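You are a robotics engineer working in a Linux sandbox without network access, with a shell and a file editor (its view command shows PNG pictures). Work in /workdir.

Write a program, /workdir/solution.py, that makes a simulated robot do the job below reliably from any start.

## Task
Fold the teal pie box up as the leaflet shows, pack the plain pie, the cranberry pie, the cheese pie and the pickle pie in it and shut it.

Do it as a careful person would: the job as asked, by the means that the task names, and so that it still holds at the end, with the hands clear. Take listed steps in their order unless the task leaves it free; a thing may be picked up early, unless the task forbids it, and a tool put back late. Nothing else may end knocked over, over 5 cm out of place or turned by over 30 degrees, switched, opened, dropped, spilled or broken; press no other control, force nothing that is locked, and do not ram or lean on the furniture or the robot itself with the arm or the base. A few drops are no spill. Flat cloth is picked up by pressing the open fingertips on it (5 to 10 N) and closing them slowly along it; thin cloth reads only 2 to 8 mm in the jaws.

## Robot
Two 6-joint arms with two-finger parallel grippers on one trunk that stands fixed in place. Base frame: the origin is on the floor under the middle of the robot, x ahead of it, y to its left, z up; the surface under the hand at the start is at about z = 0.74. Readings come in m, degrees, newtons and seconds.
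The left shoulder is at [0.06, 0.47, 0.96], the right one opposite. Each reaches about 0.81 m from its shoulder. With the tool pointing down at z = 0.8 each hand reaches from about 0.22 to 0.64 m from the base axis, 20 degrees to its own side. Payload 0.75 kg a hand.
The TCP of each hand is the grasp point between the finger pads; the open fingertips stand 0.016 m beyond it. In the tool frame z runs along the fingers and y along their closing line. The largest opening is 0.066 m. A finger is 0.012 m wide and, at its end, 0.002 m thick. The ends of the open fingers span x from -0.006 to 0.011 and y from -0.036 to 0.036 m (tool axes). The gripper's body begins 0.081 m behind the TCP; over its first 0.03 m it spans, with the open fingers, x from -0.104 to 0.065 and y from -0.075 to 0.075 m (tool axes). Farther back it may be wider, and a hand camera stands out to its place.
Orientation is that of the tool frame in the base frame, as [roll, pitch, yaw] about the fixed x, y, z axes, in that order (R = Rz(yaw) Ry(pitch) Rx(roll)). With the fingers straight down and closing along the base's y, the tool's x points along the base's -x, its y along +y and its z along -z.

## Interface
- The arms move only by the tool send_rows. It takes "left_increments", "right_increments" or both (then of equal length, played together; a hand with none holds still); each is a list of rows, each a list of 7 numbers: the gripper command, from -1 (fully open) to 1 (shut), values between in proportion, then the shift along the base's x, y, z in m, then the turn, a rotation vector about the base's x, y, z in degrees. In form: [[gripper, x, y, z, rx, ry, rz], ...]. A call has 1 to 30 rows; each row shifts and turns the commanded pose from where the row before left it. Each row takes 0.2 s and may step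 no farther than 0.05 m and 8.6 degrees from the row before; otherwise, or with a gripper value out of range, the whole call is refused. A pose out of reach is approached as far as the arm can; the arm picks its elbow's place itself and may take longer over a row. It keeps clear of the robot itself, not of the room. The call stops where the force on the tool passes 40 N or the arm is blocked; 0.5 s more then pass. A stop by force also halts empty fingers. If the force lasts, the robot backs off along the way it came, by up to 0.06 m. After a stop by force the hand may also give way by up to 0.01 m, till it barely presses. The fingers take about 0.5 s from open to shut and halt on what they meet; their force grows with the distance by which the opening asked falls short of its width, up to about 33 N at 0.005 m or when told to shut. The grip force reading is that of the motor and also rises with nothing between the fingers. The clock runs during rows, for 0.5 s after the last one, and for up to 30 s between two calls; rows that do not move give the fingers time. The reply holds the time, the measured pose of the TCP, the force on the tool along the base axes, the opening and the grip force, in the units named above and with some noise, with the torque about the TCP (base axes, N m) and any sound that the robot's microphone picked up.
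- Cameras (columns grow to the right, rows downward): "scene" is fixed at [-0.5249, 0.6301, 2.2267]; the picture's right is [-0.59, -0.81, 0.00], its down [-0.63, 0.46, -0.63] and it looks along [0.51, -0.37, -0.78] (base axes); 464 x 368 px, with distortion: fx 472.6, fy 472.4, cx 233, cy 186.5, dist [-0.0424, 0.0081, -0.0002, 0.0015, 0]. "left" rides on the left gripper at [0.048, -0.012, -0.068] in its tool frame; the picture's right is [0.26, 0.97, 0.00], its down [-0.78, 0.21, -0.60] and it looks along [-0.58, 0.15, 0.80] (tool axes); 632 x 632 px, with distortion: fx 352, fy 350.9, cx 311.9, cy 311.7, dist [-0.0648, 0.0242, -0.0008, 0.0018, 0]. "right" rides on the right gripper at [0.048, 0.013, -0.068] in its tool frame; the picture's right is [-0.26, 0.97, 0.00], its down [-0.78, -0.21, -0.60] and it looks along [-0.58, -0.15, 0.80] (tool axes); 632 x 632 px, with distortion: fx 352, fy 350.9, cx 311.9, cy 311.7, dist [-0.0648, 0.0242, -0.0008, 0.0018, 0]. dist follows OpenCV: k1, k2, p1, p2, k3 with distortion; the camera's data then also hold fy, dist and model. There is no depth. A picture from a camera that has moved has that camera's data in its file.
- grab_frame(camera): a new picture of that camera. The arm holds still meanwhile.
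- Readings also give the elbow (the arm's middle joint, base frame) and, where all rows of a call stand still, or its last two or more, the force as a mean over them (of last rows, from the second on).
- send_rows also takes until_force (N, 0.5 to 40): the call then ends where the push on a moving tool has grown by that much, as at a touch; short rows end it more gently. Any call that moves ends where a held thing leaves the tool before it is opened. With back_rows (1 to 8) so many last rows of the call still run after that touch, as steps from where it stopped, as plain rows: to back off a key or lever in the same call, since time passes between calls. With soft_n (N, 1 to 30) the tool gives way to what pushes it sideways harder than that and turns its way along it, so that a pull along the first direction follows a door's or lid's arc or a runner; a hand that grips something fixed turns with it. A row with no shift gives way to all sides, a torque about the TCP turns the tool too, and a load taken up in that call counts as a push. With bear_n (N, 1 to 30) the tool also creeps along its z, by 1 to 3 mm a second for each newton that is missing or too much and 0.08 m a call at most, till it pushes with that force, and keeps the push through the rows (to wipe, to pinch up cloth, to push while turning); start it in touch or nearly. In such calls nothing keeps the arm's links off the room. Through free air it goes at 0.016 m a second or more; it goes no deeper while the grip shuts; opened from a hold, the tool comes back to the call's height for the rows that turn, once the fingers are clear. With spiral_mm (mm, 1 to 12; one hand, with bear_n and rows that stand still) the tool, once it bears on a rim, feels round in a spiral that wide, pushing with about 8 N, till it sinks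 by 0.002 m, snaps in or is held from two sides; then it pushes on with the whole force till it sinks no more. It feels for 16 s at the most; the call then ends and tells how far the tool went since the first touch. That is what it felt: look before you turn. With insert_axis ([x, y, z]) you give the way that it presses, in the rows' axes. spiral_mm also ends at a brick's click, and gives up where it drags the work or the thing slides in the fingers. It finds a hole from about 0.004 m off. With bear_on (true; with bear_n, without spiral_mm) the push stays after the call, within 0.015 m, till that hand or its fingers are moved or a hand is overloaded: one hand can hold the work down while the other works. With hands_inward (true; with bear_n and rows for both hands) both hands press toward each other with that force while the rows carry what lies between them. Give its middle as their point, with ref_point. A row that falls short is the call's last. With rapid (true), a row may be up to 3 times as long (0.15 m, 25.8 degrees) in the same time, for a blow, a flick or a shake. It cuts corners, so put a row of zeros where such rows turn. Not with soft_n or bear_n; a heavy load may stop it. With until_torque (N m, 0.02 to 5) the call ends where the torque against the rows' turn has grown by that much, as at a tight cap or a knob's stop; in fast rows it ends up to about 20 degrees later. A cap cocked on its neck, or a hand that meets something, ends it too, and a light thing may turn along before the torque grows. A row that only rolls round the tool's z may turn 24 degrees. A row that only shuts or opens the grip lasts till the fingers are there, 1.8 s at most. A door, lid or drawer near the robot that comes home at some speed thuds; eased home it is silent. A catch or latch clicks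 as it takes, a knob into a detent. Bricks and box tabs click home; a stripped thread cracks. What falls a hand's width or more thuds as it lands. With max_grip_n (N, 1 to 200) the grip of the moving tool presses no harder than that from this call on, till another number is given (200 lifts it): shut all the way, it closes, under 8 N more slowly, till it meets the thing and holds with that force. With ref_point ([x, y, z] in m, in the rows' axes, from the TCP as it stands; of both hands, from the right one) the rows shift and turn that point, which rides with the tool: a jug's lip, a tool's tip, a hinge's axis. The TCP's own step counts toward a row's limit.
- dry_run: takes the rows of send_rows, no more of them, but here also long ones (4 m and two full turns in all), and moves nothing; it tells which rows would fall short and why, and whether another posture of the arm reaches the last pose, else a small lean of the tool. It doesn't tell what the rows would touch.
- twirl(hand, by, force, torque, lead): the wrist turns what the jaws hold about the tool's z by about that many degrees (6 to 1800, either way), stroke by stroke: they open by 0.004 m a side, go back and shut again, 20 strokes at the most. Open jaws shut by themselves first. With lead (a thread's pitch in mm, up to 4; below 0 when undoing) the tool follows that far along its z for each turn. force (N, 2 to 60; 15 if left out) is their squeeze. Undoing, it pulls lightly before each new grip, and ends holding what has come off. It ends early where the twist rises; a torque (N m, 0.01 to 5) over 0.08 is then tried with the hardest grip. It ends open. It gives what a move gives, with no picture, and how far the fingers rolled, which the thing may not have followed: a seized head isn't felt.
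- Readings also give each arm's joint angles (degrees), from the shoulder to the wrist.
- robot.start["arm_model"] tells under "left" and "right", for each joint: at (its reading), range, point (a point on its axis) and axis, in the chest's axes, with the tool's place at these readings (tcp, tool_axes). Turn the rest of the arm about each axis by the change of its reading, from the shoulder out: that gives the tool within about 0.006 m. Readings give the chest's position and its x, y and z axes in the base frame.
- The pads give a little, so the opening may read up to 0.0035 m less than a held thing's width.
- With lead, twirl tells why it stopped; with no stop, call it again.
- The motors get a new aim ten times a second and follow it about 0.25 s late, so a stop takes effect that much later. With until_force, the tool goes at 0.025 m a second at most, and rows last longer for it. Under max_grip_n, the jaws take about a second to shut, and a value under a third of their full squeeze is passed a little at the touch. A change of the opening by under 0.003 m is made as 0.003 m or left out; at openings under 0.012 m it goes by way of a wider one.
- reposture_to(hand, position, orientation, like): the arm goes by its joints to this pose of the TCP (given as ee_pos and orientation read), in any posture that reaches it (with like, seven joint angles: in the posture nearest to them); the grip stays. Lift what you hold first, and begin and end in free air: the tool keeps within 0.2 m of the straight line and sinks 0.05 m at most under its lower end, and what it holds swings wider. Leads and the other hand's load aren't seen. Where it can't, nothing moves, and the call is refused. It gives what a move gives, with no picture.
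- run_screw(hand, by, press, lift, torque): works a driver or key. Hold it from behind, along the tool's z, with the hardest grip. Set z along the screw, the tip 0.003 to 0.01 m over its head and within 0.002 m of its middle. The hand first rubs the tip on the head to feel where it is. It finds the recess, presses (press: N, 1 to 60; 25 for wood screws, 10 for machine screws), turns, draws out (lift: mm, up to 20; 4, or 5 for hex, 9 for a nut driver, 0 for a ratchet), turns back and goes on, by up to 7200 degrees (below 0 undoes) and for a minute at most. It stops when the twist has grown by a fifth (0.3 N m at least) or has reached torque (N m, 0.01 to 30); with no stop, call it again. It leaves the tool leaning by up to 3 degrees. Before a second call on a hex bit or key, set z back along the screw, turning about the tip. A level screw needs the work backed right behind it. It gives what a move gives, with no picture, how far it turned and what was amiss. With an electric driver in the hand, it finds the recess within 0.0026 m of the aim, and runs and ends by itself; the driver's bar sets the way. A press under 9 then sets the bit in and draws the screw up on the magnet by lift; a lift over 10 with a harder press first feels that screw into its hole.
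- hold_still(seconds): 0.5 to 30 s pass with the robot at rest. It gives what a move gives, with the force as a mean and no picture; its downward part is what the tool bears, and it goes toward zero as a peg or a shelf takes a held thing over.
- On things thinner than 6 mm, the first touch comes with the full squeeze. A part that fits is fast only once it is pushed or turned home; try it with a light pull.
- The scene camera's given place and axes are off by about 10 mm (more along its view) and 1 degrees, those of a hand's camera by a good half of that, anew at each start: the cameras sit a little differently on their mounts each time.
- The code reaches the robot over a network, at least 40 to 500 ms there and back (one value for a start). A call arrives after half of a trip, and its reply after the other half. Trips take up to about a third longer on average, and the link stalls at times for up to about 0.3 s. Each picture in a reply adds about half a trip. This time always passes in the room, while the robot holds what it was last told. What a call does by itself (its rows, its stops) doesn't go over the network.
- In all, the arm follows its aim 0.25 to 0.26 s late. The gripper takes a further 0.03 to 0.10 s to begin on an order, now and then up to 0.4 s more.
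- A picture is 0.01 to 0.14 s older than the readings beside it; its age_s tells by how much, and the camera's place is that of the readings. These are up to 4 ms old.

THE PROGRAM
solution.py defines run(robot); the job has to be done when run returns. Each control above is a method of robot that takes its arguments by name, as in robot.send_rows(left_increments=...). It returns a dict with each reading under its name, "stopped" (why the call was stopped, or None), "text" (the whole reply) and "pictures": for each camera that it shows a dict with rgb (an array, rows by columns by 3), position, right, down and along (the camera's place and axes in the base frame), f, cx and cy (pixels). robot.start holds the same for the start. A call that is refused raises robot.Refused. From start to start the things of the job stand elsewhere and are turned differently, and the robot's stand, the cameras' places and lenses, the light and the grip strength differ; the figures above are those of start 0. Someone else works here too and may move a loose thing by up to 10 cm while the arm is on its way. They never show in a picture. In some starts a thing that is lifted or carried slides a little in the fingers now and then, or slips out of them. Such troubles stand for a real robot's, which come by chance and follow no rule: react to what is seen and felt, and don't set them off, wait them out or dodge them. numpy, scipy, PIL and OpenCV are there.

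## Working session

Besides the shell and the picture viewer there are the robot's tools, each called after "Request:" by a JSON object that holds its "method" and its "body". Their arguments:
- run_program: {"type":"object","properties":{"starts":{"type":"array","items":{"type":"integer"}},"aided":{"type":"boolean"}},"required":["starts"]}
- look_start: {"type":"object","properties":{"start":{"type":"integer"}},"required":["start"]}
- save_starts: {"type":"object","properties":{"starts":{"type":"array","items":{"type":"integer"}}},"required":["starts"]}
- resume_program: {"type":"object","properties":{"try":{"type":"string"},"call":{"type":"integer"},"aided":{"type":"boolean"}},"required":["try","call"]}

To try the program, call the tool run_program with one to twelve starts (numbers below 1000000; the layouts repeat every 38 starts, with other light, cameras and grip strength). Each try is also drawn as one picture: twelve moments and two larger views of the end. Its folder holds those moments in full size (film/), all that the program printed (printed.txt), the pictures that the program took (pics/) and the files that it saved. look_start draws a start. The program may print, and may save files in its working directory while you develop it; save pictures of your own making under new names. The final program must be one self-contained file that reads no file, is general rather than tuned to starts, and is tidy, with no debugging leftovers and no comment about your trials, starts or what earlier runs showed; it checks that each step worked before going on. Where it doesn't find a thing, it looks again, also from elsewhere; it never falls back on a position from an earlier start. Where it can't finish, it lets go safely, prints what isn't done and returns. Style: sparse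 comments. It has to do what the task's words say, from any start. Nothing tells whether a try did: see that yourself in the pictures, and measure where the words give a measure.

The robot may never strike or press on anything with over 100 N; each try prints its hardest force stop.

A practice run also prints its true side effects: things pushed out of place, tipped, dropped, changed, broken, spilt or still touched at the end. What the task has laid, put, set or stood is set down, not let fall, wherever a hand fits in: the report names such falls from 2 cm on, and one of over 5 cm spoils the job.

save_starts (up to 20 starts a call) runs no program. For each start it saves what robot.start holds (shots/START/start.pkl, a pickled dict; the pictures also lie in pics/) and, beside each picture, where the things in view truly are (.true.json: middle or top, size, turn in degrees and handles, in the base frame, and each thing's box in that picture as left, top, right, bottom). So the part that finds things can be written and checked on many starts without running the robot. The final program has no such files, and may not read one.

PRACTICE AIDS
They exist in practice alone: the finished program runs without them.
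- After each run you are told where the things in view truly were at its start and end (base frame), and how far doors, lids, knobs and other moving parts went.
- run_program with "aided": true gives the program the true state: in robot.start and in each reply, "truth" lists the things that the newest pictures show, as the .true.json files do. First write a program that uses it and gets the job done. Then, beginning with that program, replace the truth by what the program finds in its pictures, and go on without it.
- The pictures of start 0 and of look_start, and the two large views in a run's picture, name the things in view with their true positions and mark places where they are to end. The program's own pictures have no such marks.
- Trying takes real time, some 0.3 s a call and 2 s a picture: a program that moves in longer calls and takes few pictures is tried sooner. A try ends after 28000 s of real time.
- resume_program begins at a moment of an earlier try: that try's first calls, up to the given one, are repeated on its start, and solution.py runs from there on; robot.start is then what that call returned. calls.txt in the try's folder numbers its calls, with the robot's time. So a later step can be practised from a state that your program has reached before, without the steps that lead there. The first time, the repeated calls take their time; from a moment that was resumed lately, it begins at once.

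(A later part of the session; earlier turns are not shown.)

Request:
{"method": "run_program", "body": {"starts": [0,3,8,12,16,20,27,31], "aided": true}}

```text
start 0: the program ran to its end; ended at 1207 s after 440 calls; force stops 1, the hardest at 40 N; side effects: none; picture: runs/073_start0/film.png
truly, at the start (base frame, m): teal pie box middle [0.44, 0.121, 0.741], turned 34.0 degrees; plain pie middle [0.435, -0.241, 0.76], turned 179.0 degrees; teal pie box inside top [0.439, 0.122, 0.743], turned 34.0 degrees; cranberry pie middle [0.347, -0.239, 0.76], turned -141.0 degrees; cheese pie middle [0.433, -0.329, 0.76], turned -101.0 degrees; pickle pie middle [0.345, -0.327, 0.76], turned -61.0 degrees; pie tray middle [0.39, -0.284, 0.744], turned 179.0 degrees; teal pie box left side middle [0.349, 0.06, 0.741], turned to 0.0 degrees (shut 90.0, open 0.0); teal pie box left back ear middle [0.286, 0.154, 0.741], turned to 0.0 degrees (shut 90.0, open 0.0); teal pie box left front ear middle [0.414, -0.037, 0.741], turned to -0.0 degrees (shut 90.0, open 0.0); teal pie box back wall middle [0.376, 0.216, 0.741], turned to -0.0 degrees (shut 90.0, open 0.0); teal pie box front wall middle [0.503, 0.026, 0.741], turned to -0.0 degrees (shut 90.0, open 0.0); teal pie box wall top middle [0.518, 0.004, 0.741], turned to -0.0 degrees (shut 90.0, open 0.0); teal pie box left lid wing middle [0.231, 0.253, 0.741], turned to 0.0 degrees (shut 90.0, open 0.0); teal pie box inner wall middle [0.532, -0.017, 0.741], turned to 0.0 degrees (shut 90.0, open 0.0); teal pie box lid middle [0.315, 0.306, 0.741], turned to -0.0 degrees (shut 90.0, open 0.0)
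truly, at the end (base frame, m): teal pie box middle [0.391, 0.049, 0.742], turned 2.0 degrees; plain pie middle [0.435, -0.241, 0.76], turned 179.0 degrees; teal pie box inside top [0.391, 0.05, 0.743], turned 2.0 degrees; cranberry pie middle [0.347, -0.239, 0.76], turned -141.0 degrees; cheese pie middle [0.433, -0.329, 0.76], turned -101.0 degrees; pickle pie middle [0.345, -0.327, 0.76], turned -61.0 degrees; pie tray middle [0.39, -0.284, 0.744], turned 179.0 degrees; teal pie box lid middle [0.384, 0.272, 0.741], turned to -0.0 degrees (shut 90.0, open 0.0); teal pie box left lid wing middle [0.284, 0.271, 0.742], turned to 0.0 degrees (shut 90.0, open 0.0); teal pie box right lid wing middle [0.483, 0.278, 0.742], turned to 0.2 degrees (shut 90.0, open 0.0)
truly, parts that move: teal pie box left side turns from 90 (shut) to 0 (open) degrees: 0 at the start, 0 to 154.3 on the way, 90 at the end; teal pie box left back ear turns from 90 (shut) to 0 (open) degrees: 0 at the start, -58.3 to 0 on the way, -32.2 at the end; teal pie box left front ear turns from 90 (shut) to 0 (open) degrees: -0 at the start, -54.5 to 139.4 on the way, 87.4 at the end; teal pie box back wall turns from 90 (shut) to 0 (open) degrees: -0 at the start, -0 to 0.1 on the way, 0 at the end; teal pie box front wall turns from 90 (shut) to 0 (open) degrees: -0 at the start, -0.1 to 90.7 on the way, 52.3 at the end; teal pie box wall top turns from 90 (shut) to 0 (open) degrees: -0 at the start, -0.7 to 60.6 on the way, 34.4 at the end; teal pie box left lid wing turns from 90 (shut) to 0 (open) degrees: 0 at the start, 0 to 0 on the way, 0 at the end; teal pie box inner wall turns from 90 (shut) to 0 (open) degrees: 0 at the start, -0.6 to 125.8 on the way, 73.4 at the end

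start 3: the program ran to its end; ended at 1464 s after 469 calls; force stops 0; side effects: none; picture: runs/073_start3/film.png
truly, at the start (base frame, m): teal pie box middle [0.469, 0.091, 0.741], turned -16.0 degrees; plain pie middle [0.408, -0.348, 0.76], turned -48.0 degrees; teal pie box inside top [0.469, 0.092, 0.743], turned -16.0 degrees; cranberry pie middle [0.466, -0.414, 0.76], turned -8.0 degrees; cheese pie middle [0.474, -0.289, 0.76], turned 32.0 degrees; pickle pie middle [0.532, -0.355, 0.76], turned 72.0 degrees; teal pie box left front ear middle [0.332, 0.008, 0.741], turned to -0.0 degrees (shut 90.0, open 0.0); teal pie box inner wall middle [0.424, -0.069, 0.741], turned to 0.0 degrees (shut 90.0, open 0.0); teal pie box wall top middle [0.43, -0.044, 0.741], turned to 0.0 degrees (shut 90.0, open 0.0); teal pie box front wall middle [0.437, -0.019, 0.741], turned to -0.0 degrees (shut 90.0, open 0.0); teal pie box left side middle [0.363, 0.12, 0.741], turned to 0.0 degrees (shut 90.0, open 0.0); pie tray middle [0.47, -0.351, 0.744], turned -48.0 degrees; teal pie box right front ear middle [0.542, -0.051, 0.741], turned to -0.0 degrees (shut 90.0, open 0.0); teal pie box left back ear middle [0.395, 0.23, 0.741], turned to 0.0 degrees (shut 90.0, open 0.0); teal pie box right side middle [0.574, 0.061, 0.741], turned to 0.0 degrees (shut 90.0, open 0.0); teal pie box back wall middle [0.5, 0.201, 0.741], turned to -0.0 degrees (shut 90.0, open 0.0)
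truly, at the end (base frame, m): teal pie box middle [0.378, 0.055, 0.741], turned 1.0 degrees; plain pie middle [0.408, -0.348, 0.76], turned -48.0 degrees; teal pie box inside top [0.378, 0.057, 0.743], turned 1.0 degrees; cranberry pie middle [0.466, -0.414, 0.76], turned -8.0 degrees; cheese pie middle [0.474, -0.289, 0.76], turned 32.0 degrees; pickle pie middle [0.532, -0.355, 0.76], turned 72.0 degrees; teal pie box lid flap middle [0.376, 0.314, 0.894], turned to 57.9 degrees (shut 90.0, open 0.0); teal pie box left lid wing middle [0.296, 0.242, 0.833], turned to 96.3 degrees (shut 90.0, open 0.0); teal pie box lid middle [0.376, 0.253, 0.818], turned to 16.4 degrees (shut 90.0, open 0.0); teal pie box right lid wing middle [0.457, 0.244, 0.833], turned to 92.6 degrees (shut 90.0, open 0.0); pie tray middle [0.47, -0.351, 0.744], turned -48.0 degrees
truly, parts that move: teal pie box left front ear turns from 90 (shut) to 0 (open) degrees: -0 at the start, -41.4 to 135.9 on the way, 89.9 at the end; teal pie box inner wall turns from 90 (shut) to 0 (open) degrees: 0 at the start, -0.6 to 110 on the way, 100.1 at the end; teal pie box wall top turns from 90 (shut) to 0 (open) degrees: 0 at the start, -0.7 to 93.8 on the way, 78.8 at the end; teal pie box front wall turns from 90 (shut) to 0 (open) degrees: -0 at the start, -0 to 91.4 on the way, 89.5 at the end; teal pie box left side turns from 90 (shut) to 0 (open) degrees: 0 at the start, 0 to 149.7 on the way, 88.5 at the end; teal pie box right front ear turns from 90 (shut) to 0 (open) degrees: -0 at the start, -57.1 to 138.9 on the way, 89.6 at the end; teal pie box left back ear turns from 90 (shut) to 0 (open) degrees: 0 at the start, -41.4 to 135 on the way, 80.4 at the end; teal pie box right side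 turns from 90 (shut) to 0 (open) degrees: 0 at the start, 0 to 154 on the way, 88.6 at the end

start 8: the program ran to its end; ended at 1507 s after 499 calls; force stops 1, the hardest at 40 N; side effects: none; picture: runs/073_start8/film.png
truly, at the start (base frame, m): teal pie box middle [0.273, 0.069, 0.741], turned 31.0 degrees; plain pie middle [0.372, -0.303, 0.76], turned 171.0 degrees; teal pie box inside top [0.273, 0.07, 0.743], turned 31.0 degrees; cranberry pie middle [0.285, -0.288, 0.76], turned -149.0 degrees; cheese pie middle [0.357, -0.39, 0.76], turned -109.0 degrees; pickle pie middle [0.27, -0.375, 0.76], turned -69.0 degrees; teal pie box front wall middle [0.332, -0.029, 0.741], turned to -0.0 degrees (shut 90.0, open 0.0); teal pie box wall top middle [0.346, -0.051, 0.741], turned to -0.0 degrees (shut 90.0, open 0.0); teal pie box left front ear middle [0.24, -0.088, 0.741], turned to 0.0 degrees (shut 90.0, open 0.0); teal pie box inner wall middle [0.359, -0.073, 0.741], turned to -0.0 degrees (shut 90.0, open 0.0); teal pie box left side middle [0.18, 0.012, 0.741], turned to 0.0 degrees (shut 90.0, open 0.0); teal pie box right front ear middle [0.427, 0.025, 0.741], turned to -0.0 degrees (shut 90.0, open 0.0); teal pie box right side middle [0.367, 0.125, 0.741], turned to -0.0 degrees (shut 90.0, open 0.0); teal pie box back wall middle [0.214, 0.166, 0.741], turned to -0.0 degrees (shut 90.0, open 0.0); pie tray middle [0.321, -0.339, 0.744], turned 171.0 degrees; teal pie box right back ear middle [0.308, 0.222, 0.741], turned to 0.0 degrees (shut 90.0, open 0.0)
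truly, at the end (base frame, m): teal pie box middle [0.38, 0.039, 0.741], turned 0.0 degrees; plain pie middle [0.372, -0.303, 0.76], turned 171.0 degrees; teal pie box inside top [0.38, 0.04, 0.743], turned 0.0 degrees; cranberry pie middle [0.285, -0.288, 0.76], turned -149.0 degrees; cheese pie middle [0.357, -0.39, 0.76], turned -109.0 degrees; pickle pie middle [0.27, -0.375, 0.76], turned -69.0 degrees; teal pie box lid flap middle [0.381, 0.295, 0.896], turned to 58.9 degrees (shut 90.0, open 0.0); teal pie box left lid wing middle [0.299, 0.225, 0.835], turned to 91.3 degrees (shut 90.0, open 0.0); teal pie box lid middle [0.381, 0.235, 0.82], turned to 16.3 degrees (shut 90.0, open 0.0); teal pie box right lid wing middle [0.46, 0.225, 0.834], turned to 99.0 degrees (shut 90.0, open 0.0); pie tray middle [0.321, -0.339, 0.744], turned 171.0 degrees
truly, parts that move: teal pie box front wall turns from 90 (shut) to 0 (open) degrees: -0 at the start, -0 to 90.9 on the way, 89.5 at the end; teal pie box wall top turns from 90 (shut) to 0 (open) degrees: -0 at the start, -0 to 98.3 on the way, 79.5 at the end; teal pie box left front ear turns from 90 (shut) to 0 (open) degrees: 0 at the start, -33 to 136 on the way, 89.6 at the end; teal pie box inner wall turns from 90 (shut) to 0 (open) degrees: -0 at the start, -0 to 109.9 on the way, 99.5 at the end; teal pie box left side turns from 90 (shut) to 0 (open) degrees: 0 at the start, 0 to 154.9 on the way, 88.5 at the end; teal pie box right front ear turns from 90 (shut) to 0 (open) degrees: -0 at the start, -41.8 to 133.2 on the way, 89.6 at the end; teal pie box right side turns from 90 (shut) to 0 (open) degrees: -0 at the start, -0 to 149.8 on the way, 88.7 at the end; teal pie box back wall turns from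 90 (shut) to 0 (open) degrees: -0 at the start, -0.2 to 90.6 on the way, 26 at the end

start 12: the program ran to its end; ended at 1395 s after 452 calls; force stops 0; side effects: none; picture: runs/073_start12/film.png
truly, at the start (base frame, m): teal pie box middle [0.431, 0.066, 0.741], turned 9.0 degrees; plain pie middle [0.34, -0.254, 0.76], turned -92.0 degrees; teal pie box inside top [0.43, 0.067, 0.743], turned 9.0 degrees; cranberry pie middle [0.337, -0.342, 0.76], turned -52.0 degrees; cheese pie middle [0.428, -0.257, 0.76], turned -12.0 degrees; pickle pie middle [0.425, -0.345, 0.76], turned 28.0 degrees; teal pie box left side middle [0.323, 0.049, 0.741], turned to 0.0 degrees (shut 90.0, open 0.0); pie tray middle [0.383, -0.299, 0.744], turned -92.0 degrees; teal pie box left front ear middle [0.341, -0.067, 0.741], turned to -0.0 degrees (shut 90.0, open 0.0); teal pie box left back ear middle [0.305, 0.161, 0.741], turned to 0.0 degrees (shut 90.0, open 0.0); teal pie box front wall middle [0.448, -0.047, 0.741], turned to -0.0 degrees (shut 90.0, open 0.0); teal pie box wall top middle [0.453, -0.073, 0.741], turned to -0.0 degrees (shut 90.0, open 0.0); teal pie box inner wall middle [0.456, -0.098, 0.741], turned to 0.0 degrees (shut 90.0, open 0.0); teal pie box back wall middle [0.413, 0.179, 0.741], turned to -0.0 degrees (shut 90.0, open 0.0); teal pie box right side middle [0.538, 0.083, 0.741], turned to 0.0 degrees (shut 90.0, open 0.0); teal pie box right front ear middle [0.557, -0.033, 0.741], turned to -0.0 degrees (shut 90.0, open 0.0)
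truly, at the end (base frame, m): teal pie box middle [0.336, 0.002, 0.741], turned 0.0 degrees; plain pie middle [0.34, -0.254, 0.76], turned -92.0 degrees; teal pie box inside top [0.336, 0.004, 0.743], turned 0.0 degrees; cranberry pie middle [0.337, -0.342, 0.76], turned -52.0 degrees; cheese pie middle [0.428, -0.257, 0.76], turned -12.0 degrees; pickle pie middle [0.425, -0.345, 0.76], turned 28.0 degrees; teal pie box lid flap middle [0.334, 0.259, 0.896], turned to 55.7 degrees (shut 90.0, open 0.0); teal pie box lid middle [0.335, 0.198, 0.819], turned to 16.6 degrees (shut 90.0, open 0.0); teal pie box right lid wing middle [0.416, 0.189, 0.834], turned to 93.5 degrees (shut 90.0, open 0.0); pie tray middle [0.383, -0.299, 0.744], turned -92.0 degrees; teal pie box left lid wing middle [0.255, 0.188, 0.834], turned to 98.3 degrees (shut 90.0, open 0.0)
truly, parts that move: teal pie box left side turns from 90 (shut) to 0 (open) degrees: 0 at the start, 0 to 148.4 on the way, 88.6 at the end; teal pie box left front ear turns from 90 (shut) to 0 (open) degrees: -0 at the start, -36 to 133.2 on the way, 89.6 at the end; teal pie box left back ear turns from 90 (shut) to 0 (open) degrees: 0 at the start, -36 to 136.9 on the way, 81.1 at the end; teal pie box front wall turns from 90 (shut) to 0 (open) degrees: -0 at the start, -0 to 90.8 on the way, 89.5 at the end; teal pie box wall top turns from 90 (shut) to 0 (open) degrees: -0 at the start, -0 to 98.3 on the way, 79.5 at the end; teal pie box inner wall turns from 90 (shut) to 0 (open) degrees: 0 at the start, -0.9 to 109.6 on the way, 99.5 at the end; teal pie box back wall turns from 90 (shut) to 0 (open) degrees: -0 at the start, -0.2 to 90.6 on the way, 25.7 at the end; teal pie box right side turns from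 90 (shut) to 0 (open) degrees: 0 at the start, 0 to 152.5 on the way, 88.9 at the end

start 16: the program ran to its end; ended at 1209 s after 446 calls; force stops 0; side effects: none; picture: runs/073_start16/film.png
truly, at the start (base frame, m): teal pie box middle [0.362, 0.138, 0.741], turned -20.0 degrees; plain pie middle [0.232, -0.24, 0.76], turned -8.0 degrees; teal pie box inside top [0.363, 0.139, 0.743], turned -20.0 degrees; cranberry pie middle [0.319, -0.252, 0.76], turned 32.0 degrees; cheese pie middle [0.244, -0.153, 0.76], turned 72.0 degrees; pickle pie middle [0.331, -0.165, 0.76], turned 112.0 degrees; pie tray middle [0.281, -0.202, 0.744], turned -8.0 degrees; teal pie box front wall middle [0.323, 0.031, 0.741], turned to -0.0 degrees (shut 90.0, open 0.0); teal pie box wall top middle [0.314, 0.006, 0.741], turned to -0.0 degrees (shut 90.0, open 0.0); teal pie box left front ear middle [0.219, 0.066, 0.741], turned to -0.0 degrees (shut 90.0, open 0.0); teal pie box inner wall middle [0.305, -0.018, 0.741], turned to 0.0 degrees (shut 90.0, open 0.0); teal pie box left side middle [0.26, 0.176, 0.741], turned to 0.0 degrees (shut 90.0, open 0.0); teal pie box right front ear middle [0.424, -0.01, 0.741], turned to -0.0 degrees (shut 90.0, open 0.0); teal pie box right side middle [0.465, 0.1, 0.741], turned to 0.0 degrees (shut 90.0, open 0.0); teal pie box back wall middle [0.402, 0.245, 0.741], turned to -0.0 degrees (shut 90.0, open 0.0); teal pie box left back ear middle [0.299, 0.282, 0.741], turned to 0.0 degrees (shut 90.0, open 0.0)
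truly, at the end (base frame, m): teal pie box middle [0.383, 0.04, 0.742], turned 0.0 degrees; plain pie middle [0.232, -0.24, 0.76], turned -8.0 degrees; teal pie box inside top [0.383, 0.042, 0.743], turned 0.0 degrees; cranberry pie middle [0.319, -0.252, 0.76], turned 32.0 degrees; cheese pie middle [0.244, -0.153, 0.76], turned 72.0 degrees; pickle pie middle [0.301, -0.166, 0.76], turned 112.0 degrees; teal pie box lid flap middle [0.385, 0.368, 0.741], turned to 0.0 degrees (shut 90.0, open 0.0); teal pie box lid middle [0.384, 0.263, 0.742], turned to -0.0 degrees (shut 90.0, open 0.0); teal pie box left lid wing middle [0.285, 0.267, 0.742], turned to 0.1 degrees (shut 90.0, open 0.0); teal pie box right lid wing middle [0.484, 0.266, 0.742], turned to 0.0 degrees (shut 90.0, open 0.0)
truly, parts that move: teal pie box front wall turns from 90 (shut) to 0 (open) degrees: -0 at the start, -0 to 97.9 on the way, 55.1 at the end; teal pie box wall top turns from 90 (shut) to 0 (open) degrees: -0 at the start, -0.4 to 29.6 on the way, 12.7 at the end; teal pie box left front ear turns from 90 (shut) to 0 (open) degrees: -0 at the start, -42.7 to 141.5 on the way, 83.6 at the end; teal pie box inner wall turns from 90 (shut) to 0 (open) degrees: 0 at the start, -0.2 to 103.9 on the way, 55.6 at the end; teal pie box left side turns from 90 (shut) to 0 (open) degrees: 0 at the start, 0 to 150 on the way, 76.4 at the end; teal pie box right front ear turns from 90 (shut) to 0 (open) degrees: -0 at the start, -34.4 to 133.7 on the way, 82.7 at the end; teal pie box right side turns from 90 (shut) to 0 (open) degrees: 0 at the start, 0 to 148 on the way, 77.5 at the end; teal pie box back wall turns from 90 (shut) to 0 (open) degrees: -0 at the start, -0.2 to 0.1 on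 the way, 0 at the end

start 20: the program ran to its end; ended at 1263 s after 466 calls; force stops 0; side effects: none; picture: runs/073_start20/film.png
truly, at the start (base frame, m): teal pie box middle [0.405, 0.061, 0.741], turned -8.0 degrees; plain pie middle [0.414, -0.319, 0.76], turned 100.0 degrees; teal pie box inside top [0.405, 0.063, 0.743], turned -8.0 degrees; cranberry pie middle [0.399, -0.232, 0.76], turned 140.0 degrees; cheese pie middle [0.328, -0.334, 0.76], turned 180.0 degrees; pickle pie middle [0.313, -0.247, 0.76], turned -140.0 degrees; teal pie box left front ear middle [0.281, -0.04, 0.741], turned to -0.0 degrees (shut 90.0, open 0.0); teal pie box left side middle [0.297, 0.075, 0.741], turned to 0.0 degrees (shut 90.0, open 0.0); pie tray middle [0.364, -0.283, 0.744], turned 100.0 degrees; teal pie box front wall middle [0.39, -0.052, 0.741], turned to -0.0 degrees (shut 90.0, open 0.0); teal pie box wall top middle [0.386, -0.078, 0.741], turned to 0.0 degrees (shut 90.0, open 0.0); teal pie box inner wall middle [0.383, -0.103, 0.741], turned to 0.0 degrees (shut 90.0, open 0.0); teal pie box left back ear middle [0.312, 0.188, 0.741], turned to 0.0 degrees (shut 90.0, open 0.0); teal pie box right front ear middle [0.498, -0.069, 0.741], turned to -0.0 degrees (shut 90.0, open 0.0); teal pie box back wall middle [0.42, 0.174, 0.741], turned to -0.0 degrees (shut 90.0, open 0.0); teal pie box right side middle [0.513, 0.047, 0.741], turned to 0.0 degrees (shut 90.0, open 0.0)
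truly, at the end (base frame, m): teal pie box middle [0.377, 0.039, 0.741], turned -8.0 degrees; plain pie middle [0.414, -0.319, 0.76], turned 100.0 degrees; teal pie box inside top [0.377, 0.041, 0.743], turned -8.0 degrees; cranberry pie middle [0.399, -0.232, 0.76], turned 140.0 degrees; cheese pie middle [0.328, -0.334, 0.76], turned 180.0 degrees; pickle pie middle [0.313, -0.247, 0.76], turned -140.0 degrees; teal pie box lid flap middle [0.414, 0.295, 0.894], turned to 57.9 degrees (shut 90.0, open 0.0); teal pie box left lid wing middle [0.325, 0.236, 0.834], turned to 97.7 degrees (shut 90.0, open 0.0); teal pie box lid middle [0.405, 0.234, 0.819], turned to 16.1 degrees (shut 90.0, open 0.0); teal pie box right lid wing middle [0.483, 0.214, 0.834], turned to 94.5 degrees (shut 90.0, open 0.0); pie tray middle [0.364, -0.283, 0.744], turned 100.0 degrees
truly, parts that move: teal pie box left front ear turns from 90 (shut) to 0 (open) degrees: -0 at the start, -62.9 to 140.5 on the way, 89.6 at the end; teal pie box left side turns from 90 (shut) to 0 (open) degrees: 0 at the start, 0 to 155.8 on the way, 88.8 at the end; teal pie box front wall turns from 90 (shut) to 0 (open) degrees: -0 at the start, -0.1 to 90.8 on the way, 89.5 at the end; teal pie box wall top turns from 90 (shut) to 0 (open) degrees: 0 at the start, 0 to 98.4 on the way, 79.4 at the end; teal pie box inner wall turns from 90 (shut) to 0 (open) degrees: 0 at the start, 0 to 109.7 on the way, 99.5 at the end; teal pie box left back ear turns from 90 (shut) to 0 (open) degrees: 0 at the start, -62.9 to 137.3 on the way, 81.2 at the end; teal pie box right front ear turns from 90 (shut) to 0 (open) degrees: -0 at the start, -49.3 to 134.1 on the way, 89.7 at the end; teal pie box back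 wall turns from 90 (shut) to 0 (open) degrees: -0 at the start, -0 to 90.6 on the way, 25.7 at the end

start 27: the program ran to its end; ended at 1426 s after 483 calls; force stops 0; side effects: bx plain was dropped, not set down; plain pie was let fall 5 cm into its place; picture: runs/073_start27/film.png
truly, at the start (base frame, m): teal pie box middle [0.365, 0.06, 0.741], turned -12.0 degrees; plain pie middle [0.466, -0.345, 0.76], turned 100.0 degrees; teal pie box inside top [0.366, 0.062, 0.743], turned -12.0 degrees; cranberry pie middle [0.45, -0.258, 0.76], turned 140.0 degrees; cheese pie middle [0.379, -0.36, 0.76], turned -180.0 degrees; pickle pie middle [0.363, -0.274, 0.76], turned -140.0 degrees; teal pie box left front ear middle [0.235, -0.032, 0.741], turned to -0.0 degrees (shut 90.0, open 0.0); teal pie box left side middle [0.258, 0.082, 0.741], turned to 0.0 degrees (shut 90.0, open 0.0); teal pie box front wall middle [0.342, -0.052, 0.741], turned to -0.0 degrees (shut 90.0, open 0.0); teal pie box wall top middle [0.337, -0.077, 0.741], turned to 0.0 degrees (shut 90.0, open 0.0); teal pie box inner wall middle [0.332, -0.102, 0.741], turned to 0.0 degrees (shut 90.0, open 0.0); pie tray middle [0.415, -0.309, 0.744], turned 100.0 degrees; teal pie box right front ear middle [0.449, -0.076, 0.741], turned to -0.0 degrees (shut 90.0, open 0.0); teal pie box left back ear middle [0.281, 0.194, 0.741], turned to 0.0 degrees (shut 90.0, open 0.0); teal pie box right side middle [0.472, 0.039, 0.741], turned to 0.0 degrees (shut 90.0, open 0.0); teal pie box back wall middle [0.388, 0.172, 0.741], turned to -0.0 degrees (shut 90.0, open 0.0)
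truly, at the end (base frame, m): teal pie box middle [0.338, 0.001, 0.741], turned -1.0 degrees; plain pie middle [0.385, -0.008, 0.759], turned -169.0 degrees; teal pie box inside top [0.338, 0.002, 0.743], turned -1.0 degrees; cranberry pie middle [0.45, -0.258, 0.76], turned 140.0 degrees; cheese pie middle [0.379, -0.36, 0.76], turned -180.0 degrees; pickle pie middle [0.363, -0.274, 0.76], turned -140.0 degrees; teal pie box lid flap middle [0.341, 0.219, 0.928], turned to 57.2 degrees (shut 90.0, open 0.0); teal pie box lid middle [0.34, 0.177, 0.841], turned to 17.0 degrees (shut 90.0, open 0.0); pie tray middle [0.415, -0.309, 0.744], turned 100.0 degrees; teal pie box right lid wing middle [0.421, 0.164, 0.853], turned to 95.0 degrees (shut 90.0, open 0.0); teal pie box left lid wing middle [0.259, 0.165, 0.853], turned to 93.6 degrees (shut 90.0, open 0.0)
truly, parts that move: teal pie box left front ear turns from 90 (shut) to 0 (open) degrees: -0 at the start, -58.6 to 138.2 on the way, 89.6 at the end; teal pie box left side turns from 90 (shut) to 0 (open) degrees: 0 at the start, 0 to 154.4 on the way, 88.6 at the end; teal pie box front wall turns from 90 (shut) to 0 (open) degrees: -0 at the start, -0 to 90.6 on the way, 89.5 at the end; teal pie box wall top turns from 90 (shut) to 0 (open) degrees: 0 at the start, 0 to 97.7 on the way, 79.4 at the end; teal pie box inner wall turns from 90 (shut) to 0 (open) degrees: 0 at the start, 0 to 109.6 on the way, 99.6 at the end; teal pie box right front ear turns from 90 (shut) to 0 (open) degrees: -0 at the start, -46.4 to 128.7 on the way, 89.6 at the end; teal pie box left back ear turns from 90 (shut) to 0 (open) degrees: 0 at the start, -58.6 to 134.4 on the way, 83.9 at the end; teal pie box right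 side turns from 90 (shut) to 0 (open) degrees: 0 at the start, 0 to 151 on the way, 89.2 at the end

start 31: the program ran to its end; ended at 1501 s after 519 calls; force stops 0; side effects: none; picture: runs/073_start31/film.png
truly, at the start (base frame, m): teal pie box middle [0.501, 0.212, 0.741], turned 13.0 degrees; plain pie middle [0.571, -0.145, 0.76], turned -154.0 degrees; teal pie box inside top [0.501, 0.214, 0.743], turned 13.0 degrees; cranberry pie middle [0.492, -0.184, 0.76], turned -114.0 degrees; cheese pie middle [0.61, -0.224, 0.76], turned -74.0 degrees; pickle pie middle [0.531, -0.263, 0.76], turned -34.0 degrees; teal pie box left side middle [0.395, 0.187, 0.741], turned to 0.0 degrees (shut 90.0, open 0.0); teal pie box left front ear middle [0.422, 0.073, 0.741], turned to -0.0 degrees (shut 90.0, open 0.0); teal pie box left back ear middle [0.369, 0.298, 0.741], turned to 0.0 degrees (shut 90.0, open 0.0); teal pie box front wall middle [0.528, 0.101, 0.741], turned to -0.0 degrees (shut 90.0, open 0.0); teal pie box back wall middle [0.475, 0.323, 0.741], turned to -0.0 degrees (shut 90.0, open 0.0); teal pie box wall top middle [0.533, 0.076, 0.741], turned to -0.0 degrees (shut 90.0, open 0.0); teal pie box inner wall middle [0.539, 0.051, 0.741], turned to 0.0 degrees (shut 90.0, open 0.0); teal pie box left lid wing middle [0.353, 0.41, 0.741], turned to 0.0 degrees (shut 90.0, open 0.0); teal pie box right side middle [0.608, 0.237, 0.741], turned to 0.0 degrees (shut 90.0, open 0.0); teal pie box lid middle [0.45, 0.429, 0.741], turned to 0.0 degrees (shut 90.0, open 0.0)
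truly, at the end (base frame, m): teal pie box middle [0.389, -0.021, 0.741], turned 8.0 degrees; plain pie middle [0.571, -0.145, 0.76], turned -154.0 degrees; teal pie box inside top [0.389, -0.019, 0.743], turned 8.0 degrees; cranberry pie middle [0.492, -0.184, 0.76], turned -114.0 degrees; cheese pie middle [0.61, -0.224, 0.76], turned -74.0 degrees; pickle pie middle [0.531, -0.263, 0.76], turned -34.0 degrees; teal pie box lid flap middle [0.353, 0.234, 0.896], turned to 57.4 degrees (shut 90.0, open 0.0); teal pie box lid middle [0.361, 0.173, 0.82], turned to 15.9 degrees (shut 90.0, open 0.0); teal pie box right lid wing middle [0.443, 0.175, 0.835], turned to 93.7 degrees (shut 90.0, open 0.0); teal pie box left lid wing middle [0.283, 0.153, 0.835], turned to 94.8 degrees (shut 90.0, open 0.0)
truly, parts that move: teal pie box left side turns from 90 (shut) to 0 (open) degrees: 0 at the start, 0 to 149.1 on the way, 88.5 at the end; teal pie box left front ear turns from 90 (shut) to 0 (open) degrees: -0 at the start, -39.3 to 138.8 on the way, 89.9 at the end; teal pie box left back ear turns from 90 (shut) to 0 (open) degrees: 0 at the start, -39.3 to 135.7 on the way, 80.8 at the end; teal pie box front wall turns from 90 (shut) to 0 (open) degrees: -0 at the start, -0 to 90.6 on the way, 89.5 at the end; teal pie box back wall turns from 90 (shut) to 0 (open) degrees: -0 at the start, -0.1 to 90.6 on the way, 26.4 at the end; teal pie box wall top turns from 90 (shut) to 0 (open) degrees: -0 at the start, -0.3 to 98.4 on the way, 79.4 at the end; teal pie box inner wall turns from 90 (shut) to 0 (open) degrees: 0 at the start, -0.2 to 109.7 on the way, 99.5 at the end; teal pie box left lid wing turns from 90 (shut) to 0 (open) degrees: 0 at the start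, 0 to 160.7 on the way, 94.8 at the end
```

```bash
cd /workdir; cat dev/p.py | head -30; for s in 0 16; do echo "#### $s"; python3 dev/p.py 73 $s | tail -n 45 | cut -c1-200; done
```

```text
"""p.py RUN [START] [FROM [TO]] : compact log"""
import sys,glob,re,os
a=sys.argv[1:]+['*','0','99999'][len(sys.argv)-2:]
for d in sorted(glob.glob(f'/workdir/runs/{int(a[0]):03d}_start{a[1]}')):
    print('####',os.path.basename(d)); seen={}; last=''
    for l in open(d+'/dev.txt'):
        l=l.rstrip(); m=re.match(r'(\d+) ',l)
        if re.search('CKPT|stops so far|^ +[~^]+$',l): continue
        def f(m):
            k,v=m[1],m[2]; e,t=(float(x) for x in v.split('/')); o=seen.get(k); seen[k]=(e,t)
            return '' if o and abs(o[0]-e)<5 and abs(o[1]-t)<5 else m[0]
        if ' SEE ' in l: l=re.sub(r' ([a-z]+[+-]?)=(-?\d+/-?\d+)!',f,l)
        if m and not int(a[2])<=int(m[1])<=int(a[3]): continue
        l=re.sub(r'  +',' ',l).replace(', ',',').replace('. ',' ').replace('.]',']').replace('[ ','[').replace('<run_path>.','')
        l=re.sub(r'\(the readings.*|; the commanded.*| \|\| *$| ease \d+','',l); l=re.sub(r'(lag )\[(.*?)\]',lambda m:'lag '+','.join(str(round(float(x))) for x in m[2].split()),l)
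        if 'PLAN' in l and not os.environ.get('V'): l=re.sub(r' z \[.*?\] y \[.*?\]','',l)
        if l.split(' ',1)[-1]!=last: print(l[:160])
        last=l.split(' ',1)[-1]
#### 0
115 drive False lag -36,37,-2 side-=30 box=353,96,33
120 SEE r [354,98] 33 side-=30/30 fear-=0/0 bear-=-0/0 || fear+=-29
120 PLAN 2.34 r+1 at [-115,-62,30] hold [13,2]
137 peak side-=148 fear-=-32 bear-=-32 box=353,97,33 lag -2,2,-1
144 SEE r [352,101] 33 side-=92/92 fear-=-30/-30 bear-=-32/-32 || box=354,97,33
144 == the fear+ ear is not in
144 SLIDE to [385,40] 0
146 PLAN 0.24 l+0 at [-85,27,38]
154 SEE l [388,40] 0 || side+=91 box=388,39,0
154 PLAN 1.14 r+1 at [102,-122,33] hold [1,92]
164 peak side+=90 fear+=133 box=388,38,0 lag -3,2,0
168 SEE r [386,41] 0 fear+=82/79 || side+=88 box=388,39,0
168 == the fear- ear is not in
168 PLAN 0.66 r-1 at [-103,-115,35] hold [1,92]
173 peak fear-=138 lag 2,-2,0
177 SEE r [387,42] 0 fear-=83/82 || side-=86
177 == the front wall is not locked
177 PLAN 1.23 r-1 at [5,-175,22] hold [3,27]
193 drive False lag 20,-29,-3 front=1 ridge=-1 inner=-1 box=388,40,0
200 SEE r [386,44] 0 front=2/1 ridge=-2/-1 inner=-2/-1 || box=387,40,0
200 PLAN 1.07 r-1 at [5,-175,21] hold [3,27]
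213 drive False lag 23,-28,2 front=0 ridge=6 inner=34 box=387,41,0
221 SEE r [385,46] 0 front=1/-0 ridge=34/6! inner=-0/34!
221 PLAN 0.82 r-1 at [4,-166,42] hold [2,36]
242 peak side-=85 side+=84 fear-=88 fear+=88 front=82 ridge=14 inner=54 box=386,42,0 lag 1,-3,-3
250 SEE r [385,46] 1 front=43/45 inner=9/34! || fear-=82 fear+=81
250 PLAN 1.03 r+1 at [3,-167,72] hold [2,56]
269 ! stopped in row 2 (right hand): the held thing left the tool
273 ! stopped in row 3 (right hand): the held thing left the tool
290 SEE r [386,48] 1 front=56/52 ridge=1/34! inner=107/73! fear+=91/86! fear-=92/86! || side-=88 side+=88 fear-=86 fear+=86 box=386,43,1
290 PLAN 0.78 r+1 at [3,-119,54] hold [2,56]
319 SEE r [387,50] 2 front=56/52 || side-=89 side+=89 box=388,45,1
319 PLAN 1.53 r+1 at [3,-120,54] hold [2,56]
327 ! stopped in row 3 (right hand): the held thing left the tool
348 SEE r [388,50] 1 front=58/52! inner=100/73! || side-=90 side+=90 fear-=87 box=390,45,1
348 PLAN 0.83 r+1 at [3,-118,56] hold [2,56]
362 ! stopped in row 2 (left hand): the force on the tool passed its limit at 40 N 
362 RECOVER Astray: stopped in row 2 (left hand): the force on the tool passed its limit at 40 N 
377 SEE l [390,47] 2 front=57/52 || side-=89 side+=89
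377 PLAN 1.79 r+1 at [3,-119,55] hold [2,56]
408 SEE r [389,50] 2 || side-=90 side+=90 fear+=87 box=390,47,1
408 PLAN 0.87 r+1 at [3,-118,55] hold [2,56]
436 SEE r [391,58] 2 front=42/52! ridge=34/34 inner=93/73! fear-=97/87! || box=391,49,2
436 FAILED locking the front wall Trouble('the front wall is not locked')
440 END box=391,49,2 real 1730
#### 16
193 PLAN 0.26 l+0 at [-87,27,38]
201 SEE l [358,103] -7 || side-=89 box=355,104,-8
201 PLAN 1.23 r+1 at [96,-127,32] hold [1,94]
211 peak side+=85 fear+=132 lag -3,2,-2
215 SEE r [355,105] -7 fear+=81/79 || side+=84
215 == the fear- ear is not in
215 SLIDE to [415,100] 0
218 PLAN 0.28 l+0 at [-88,27,38]
229 SEE l [414,94] -1 || side-=88 box=412,95,-1
229 PLAN 1.09 r-1 at [-101,-121,35] hold [0,93]
239 peak side-=90 fear-=140 box=413,95,-1 lag 3,-2,0
243 SEE r [414,98] 0 fear-=84/84 || side-=82
243 == the front wall is not locked
243 PLAN 1.37 r-1 at [3,-177,24] hold [0,32]
249 moved l [0.2 -4.1] -0.3
258 drive False lag 24,-30,-4
264 SEE r [415,98] 0 front=1/0 ridge=-2/-0 inner=-2/-0
264 PLAN 1.43 r+1 at [-1,-176,23] hold [0,32]
278 drive False lag 28,-28,1 ridge=8 inner=28 box=412,95,-1
285 SEE r [414,99] 0 front=-1/-0 ridge=26/8! inner=11/28!
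285 PLAN 0.92 r-1 at [2,-167,40] hold [1,36]
291 moved r [3.7 -3.8] -0.1 box=413,95,-1
303 peak side+=82 fear-=89 fear+=89 front=86 ridge=18 inner=45 box=413,95,0 lag 1,-2,-2
315 SEE r [415,97] 0 front=45/48 || fear-=84 fear+=80 box=412,95,0
315 SLIDE to [385,40] 0
317 PLAN 0.27 l+0 at [-92,27,37]
327 SEE l [387,38] 0 || side-=81 front=47 box=384,38,0
327 PLAN 0.95 r+1 at [3,-167,72] hold [2,56]
351 SEE r [388,42] 0 front=47/52! ridge=47/12! inner=9/40! || side-=82 fear+=81 box=383,39,0
351 PLAN 0.68 r-1 at [-3,-152,79] hold [2,56]
354 moved r [-3.3 3.2] 0.1
367 SEE r [384,43] 0 front=52/54 ridge=29/13! inner=25/40! || side-=76 side+=79 box=383,40,0
367 PLAN 0.67 r-1 at [-3,-149,81] hold [2,56]
388 SEE r [384,42] 0 front=53/54 inner=35/56! || side-=84 side+=84 fear+=83
388 PLAN 0.70 r+1 at [3,-137,65] hold [2,56]
391 moved r [6.1 2 ] 0.3
405 SEE r [387,40] 0 front=53/54 ridge=24/nan inner=45/56! || side-=76 side+=79 fear+=82
405 PLAN 0.70 r+1 at [3,-136,65] hold [2,56]
408 moved r [2.9 4.3] 0.4 ridge=13
424 SEE r [387,40] 0 front=54/54 ridge=22/13! || side-=77
424 PLAN 1.40 r+1 at [3,-136,67] hold [2,56]
426 moved r [3.5 4.1] 0.0
442 SEE r [387,40] 0 front=54/55 || side-=76 side+=78
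442 FAILED locking the front wall Trouble('the front wall is not locked')
446 END box=383,40,0 real 1693
```

```bash
cd /workdir && for s in 3 8 12 20 27 31; do echo "#### $s"; awk '/CKPT s7/{f=1} f' runs/073_start$s/dev.txt | cut -c1-220 | tail -n 25; done
```

```text
#### 3
464 CKPT s7
465 FAILED packing the pies Astray('no way to reach the carton')
469 END lid=16 wing-=96 wing+=93 flap=58 box=378,55,1 real 2012
#### 8
492 CKPT s7
493 FAILED packing the pies Astray('no way to reach the carton')
499 END lid=16 wing-=91 wing+=99 flap=59 box=380,39,0 real 2042
#### 12
437 CKPT s7
438 SLIDE to [340, 0] 0
440 PLAN 0.30 l+0 at [-87, 27, 38] z [2, 0, -100] y [100, 0, 2] ease 30 
448 SEE l [342, 1] 0  || back=26 lid=17 box=336,2,0
448 FAILED packing the pies Astray('no way to reach the carton')
452 END lid=17 wing-=98 wing+=94 flap=56 box=336,2,0 real 1783
#### 20
460 CKPT s7
461 FAILED packing the pies Astray('no way to reach the carton')
466 END lid=16 wing-=98 wing+=94 flap=58 box=377,39,-8 real 1680
#### 27
435 CKPT s7
436 SLIDE to [340, 0] 0
439 PLAN 0.31 l+0 at [-88, 27, 38] z [3, 0, -100] y [100, 0, 3] ease 30 
447 SEE l [341, 3] 0  || lid=17 box=338,1,-1
447 CARRY plain [466, -345, 775] [466, -345, 760]
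447 PLAN 3.35 r+0 at [125, -343, 28] z [6, -23, -97] y [-96, -26, 0] ease 15 
456 ! right hand out of reach, approached as far as the arm can: row 8 (row 8: the arm would meet the other arm; short by 0.009 m and 2.0 degrees)
457 ! right hand out of reach, approached as far as the arm can: row 1 (row 1: the arm would meet the other arm; short by 0.015 m and 2.0 degrees)
457   astray out of reach, approached as far as the arm can: row 1 (row 1: the arm would meet the other arm; short by 0.015 m and 2.0 degrees)
457 RECOVER <run_path>.Astray: out of reach, approached as far as the arm can: row 1 (row 1: the arm would meet the other arm; short by 0.015 m and 2.0 degrees)
458 ! right hand out of reach, approached as far as the arm can: row 1 (row 1: the arm would meet the other arm; short by 0.006 m and 1.0 degrees)
468 SEE l [341, 3] 0  || 
480 FAILED packing the pies Trouble('the plain pie is not packed')
483 END lid=17 wing-=94 wing+=95 flap=57 box=338,1,-1 real 1856
#### 31
502 CKPT s7
503 SLIDE to [400, -20] 8
505 PLAN 0.30 l+0 at [-88, 27, 38] z [4, 0, -100] y [100, 0, 4] ease 21 
514 SEE l [399, -20] 8 side+=93/88! || wing-=95 box=389,-21,8
514 FAILED packing the pies Astray('no way to reach the carton')
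519 END lid=16 wing-=95 wing+=94 flap=57 box=389,-21,8 real 2002
```

```bash
cd /workdir && python3 dev/p.py 73 12 | cut -c1-170; cat dev/off.py
```

```text
#### 073_start12
52 == the side+ wall is not up
52 SLIDE to [325,100] 9
53 PLAN 0.45 l+0 at [4,45,20]
60 SEE l [344,90] 3 || box=339,92,4
60 PLAN 1.61 l-1 at [121,62,22] hold [-40,42]
80 drive True lag 0,-3,0 side+=32 box=338,91,4
83 SEE l [344,88] 3 side+=12/11 fear+=0/nan bear+=0/0 || box=337,91,4
83 PLAN 1.31 l+1 at [122,61,24] hold [-40,42]
86 moved l [-1.8 -5 ] -0.2 box=337,90,4
101 peak side+=144 fear+=-20 bear+=-20 box=337,89,4 lag -1,1,-5
107 SEE l [341,87] 4 side+=90/91 fear+=-28/-27 bear+=-27/-27 || box=336,89,4
107 == the side- wall is not up
107 SLIDE to [430,80] 24
111 PLAN 0.30 l+0 at [86,36,37]
121 SEE l [430,79] 24 || box=425,83,24
121 PLAN 1.55 r-1 at [-120,0,21] hold [12,3]
137 drive False lag -50,50,-13 side-=30 box=426,83,24
141 SEE r [432,78] 24 side-=31/30 fear-=0/0 bear-=-0/0 || box=426,83,25
141 PLAN 1.80 r-1 at [-115,56,34] hold [43,74]
164 peak side-=146 fear-=-26 bear-=-26 box=426,83,24 lag 0,0,-3
168 SEE r [433,80] 24 side-=88/89 fear-=-19/-18 bear-=-19/-18 || box=427,84,24
168 == the fear+ ear is not in
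168 SLIDE to [385,40] 0
170 PLAN 0.25 l+0 at [-88,27,38]
178 SEE l [386,42] 1 || side-=88 box=380,44,1
178 PLAN 1.16 r+1 at [102,-123,32] hold [4,91]
190 peak side+=88 fear+=128 lag -2,4,1
195 SEE r [384,40] 1 fear+=78/76 || side+=87
195 == the fear- ear is not in
195 PLAN 0.82 r+1 at [-99,-112,36] hold [4,91]
202 peak side-=92 fear-=131 lag 2,0,-4
207 SEE r [386,41] 1 fear-=79/79 || side-=86
207 == the front wall is not locked
207 PLAN 1.20 r-1 at [-1,-174,21] hold [3,27]
224 drive False lag 20,-24,0 ridge=34 inner=-1 box=380,44,2
230 SEE r [385,41] 1 front=-0/-0 ridge=33/34 inner=1/-1
230 PLAN 0.79 r-1 at [4,-167,39] hold [2,36]
248 peak side-=83 side+=82 fear-=87 front=75 ridge=64 inner=7 lag 1,-2,-1
260 SEE r [386,42] 1 front=41/41 ridge=32/35 inner=5/2 || fear-=79 fear+=78
260 PLAN 0.96 r+1 at [3,-173,68] hold [2,56]
279 ! stopped in row 2 (right hand): the held thing left the tool
286 ! heard: click,click
290 SEE r [386,41] 1 front=87/90 || side-=90 side+=90 fear-=90
290 == the bear+ ear is not in
290 PLAN 1.00 l-1 at [101,117,35] hold [0,-26]
299 peak bear+=137 box=379,42,2 lag -1,-1,2
304 SEE l [384,39] 1 bear+=81/82
304 == the bear- ear is not in
304 PLAN 1.04 l+1 at [-93,128,33] hold [0,-26]
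309 peak bear-=137 lag 1,2,0
313 SEE l [383,39] 1 bear-=81/81 || box=378,41,2
313 == the back wall is not up
313 PLAN 0.94 l+1 at [-26,336,21] hold [0,0]
331 drive True lag -1,2,-1 lid=43 flap=3 box=378,40,2
334 SEE l [385,38] 1 back=2/nan lid=9/nan flap=1/1 || fear+=90
334 PLAN 1.31 l+0 at [-1,332,47] hold [0,-16]
346 peak side-=89 side+=89 bear-=90 bear+=90 back=91 lid=28 flap=-14 box=377,38,2 lag 3,3,1
355 SEE l [381,34] 1 back=44/43 lid=18/18 flap=-0/-0 || bear-=85 bear+=85 box=376,37,2
355 == the lid's wing+ is not folded in
355 PLAN 1.01 l+0 at [113,198,167] hold [0,-16]
357 moved l [-2.7 -8.7] 0.0
361 peak back=48 lid=14 wing+=123 lag -4,-6,0
367 SEE l [380,33] 1 back=43/43 lid=13/nan wing+=70/71 || box=375,36,2
367 PLAN 0.57 l+0 at [86,207,163] hold [0,-16]
372 ! stopped in row 24 (left hand): the held thing left the tool
373 ! stopped in row 4 (left hand): the held thing left the tool
374 ! stopped in row 5 (left hand): the held thing left the tool
375 ! stopped in row 3 (left hand): the held thing left the tool
377 peak bear-=84 lid=17 wing+=162 box=375,39,3 lag -2,-5,2
383 SEE l [382,33] 3 back=41/40 lid=15/nan wing+=94/94
383 == the lid's wing- is not folded in
383 PLAN 0.57 l+0 at [-116,210,154] hold [0,-16]
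387 moved l [-0.2 5 ] 0.4
391 peak back=41 lid=16 wing-=122 lag -1,2,-1
396 SEE l [381,39] 3 back=39/40 lid=18/nan wing-=71/70 || bear+=84
396 SLIDE to [385,40] -8
399 PLAN 0.23 l+0 at [-88,27,38]
407 SEE l [384,42] -7 || back=39 lid=17 box=378,44,-7
407 PLAN 1.63 l+0 at [-83,206,163] hold [0,10]
419 ! stopped in row 2 (left hand): the held thing left the tool
420 ! stopped in row 4 (left hand): the held thing left the tool
422 peak back=40 lid=18 wing-=164 box=379,44,-7 lag 1,3,1
427 SEE l [385,42] -8 back=40/40 lid=17/17 wing-=99/98 || bear+=85 ridge=80 box=379,44,-8
427 == the lid's flap is not folded in
427 PLAN 0.65 l+0 at [3,241,204] hold [0,10]
432 peak bear-=81 bear+=82 back=16 lid=22 flap=102 lag 0,-3,-1
437 SEE l [385,42] -8 back=26/27 lid=18/nan flap=55/56
438 SLIDE to [340,0] 0
440 PLAN 0.30 l+0 at [-87,27,38]
448 SEE l [342,1] 0 || back=26 lid=17 box=336,2,0
448 FAILED packing the pies Astray('no way to reach the carton')
452 END lid=17 wing-=98 wing+=94 flap=56 box=336,2,0 real 1783
"""offline planning test: loads a checkpoint without a robot"""
exec(open('/workdir/dev/lib.py').read())
import base64,time
_p=print
def offline(ck):
    global RESUME,print
    r,name=ck.split(':'); d=_g.glob(f'/workdir/runs/{r if "_" in r else "%03d_*"%int(r)}')[0]
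    if name.isdigit():
        L=open(d+'/log.pkl','rb')
        while (e:=pickle.load(L))['n']!=int(name): pass
        b=e['note']['state']
    else: b=open(d+f'/ck_{name}.pkl','rb').read()
    RESUME=base64.b64encode(b).decode(); os.chdir('/tmp')
    exec(open('/workdir/dev/devlog.py').read(),globals()); exec(open('/workdir/dev/exp/util.py').read(),globals()); print=_p
    class R: start=dict(pickle.load(open(f'/workdir/shots/27/start.pkl','rb')),clock=0); Refused=Exception
    c=begin(R(),Dev); c.last_views={h:View(R.start['pictures'][h]) for h in HANDS}; return c
```

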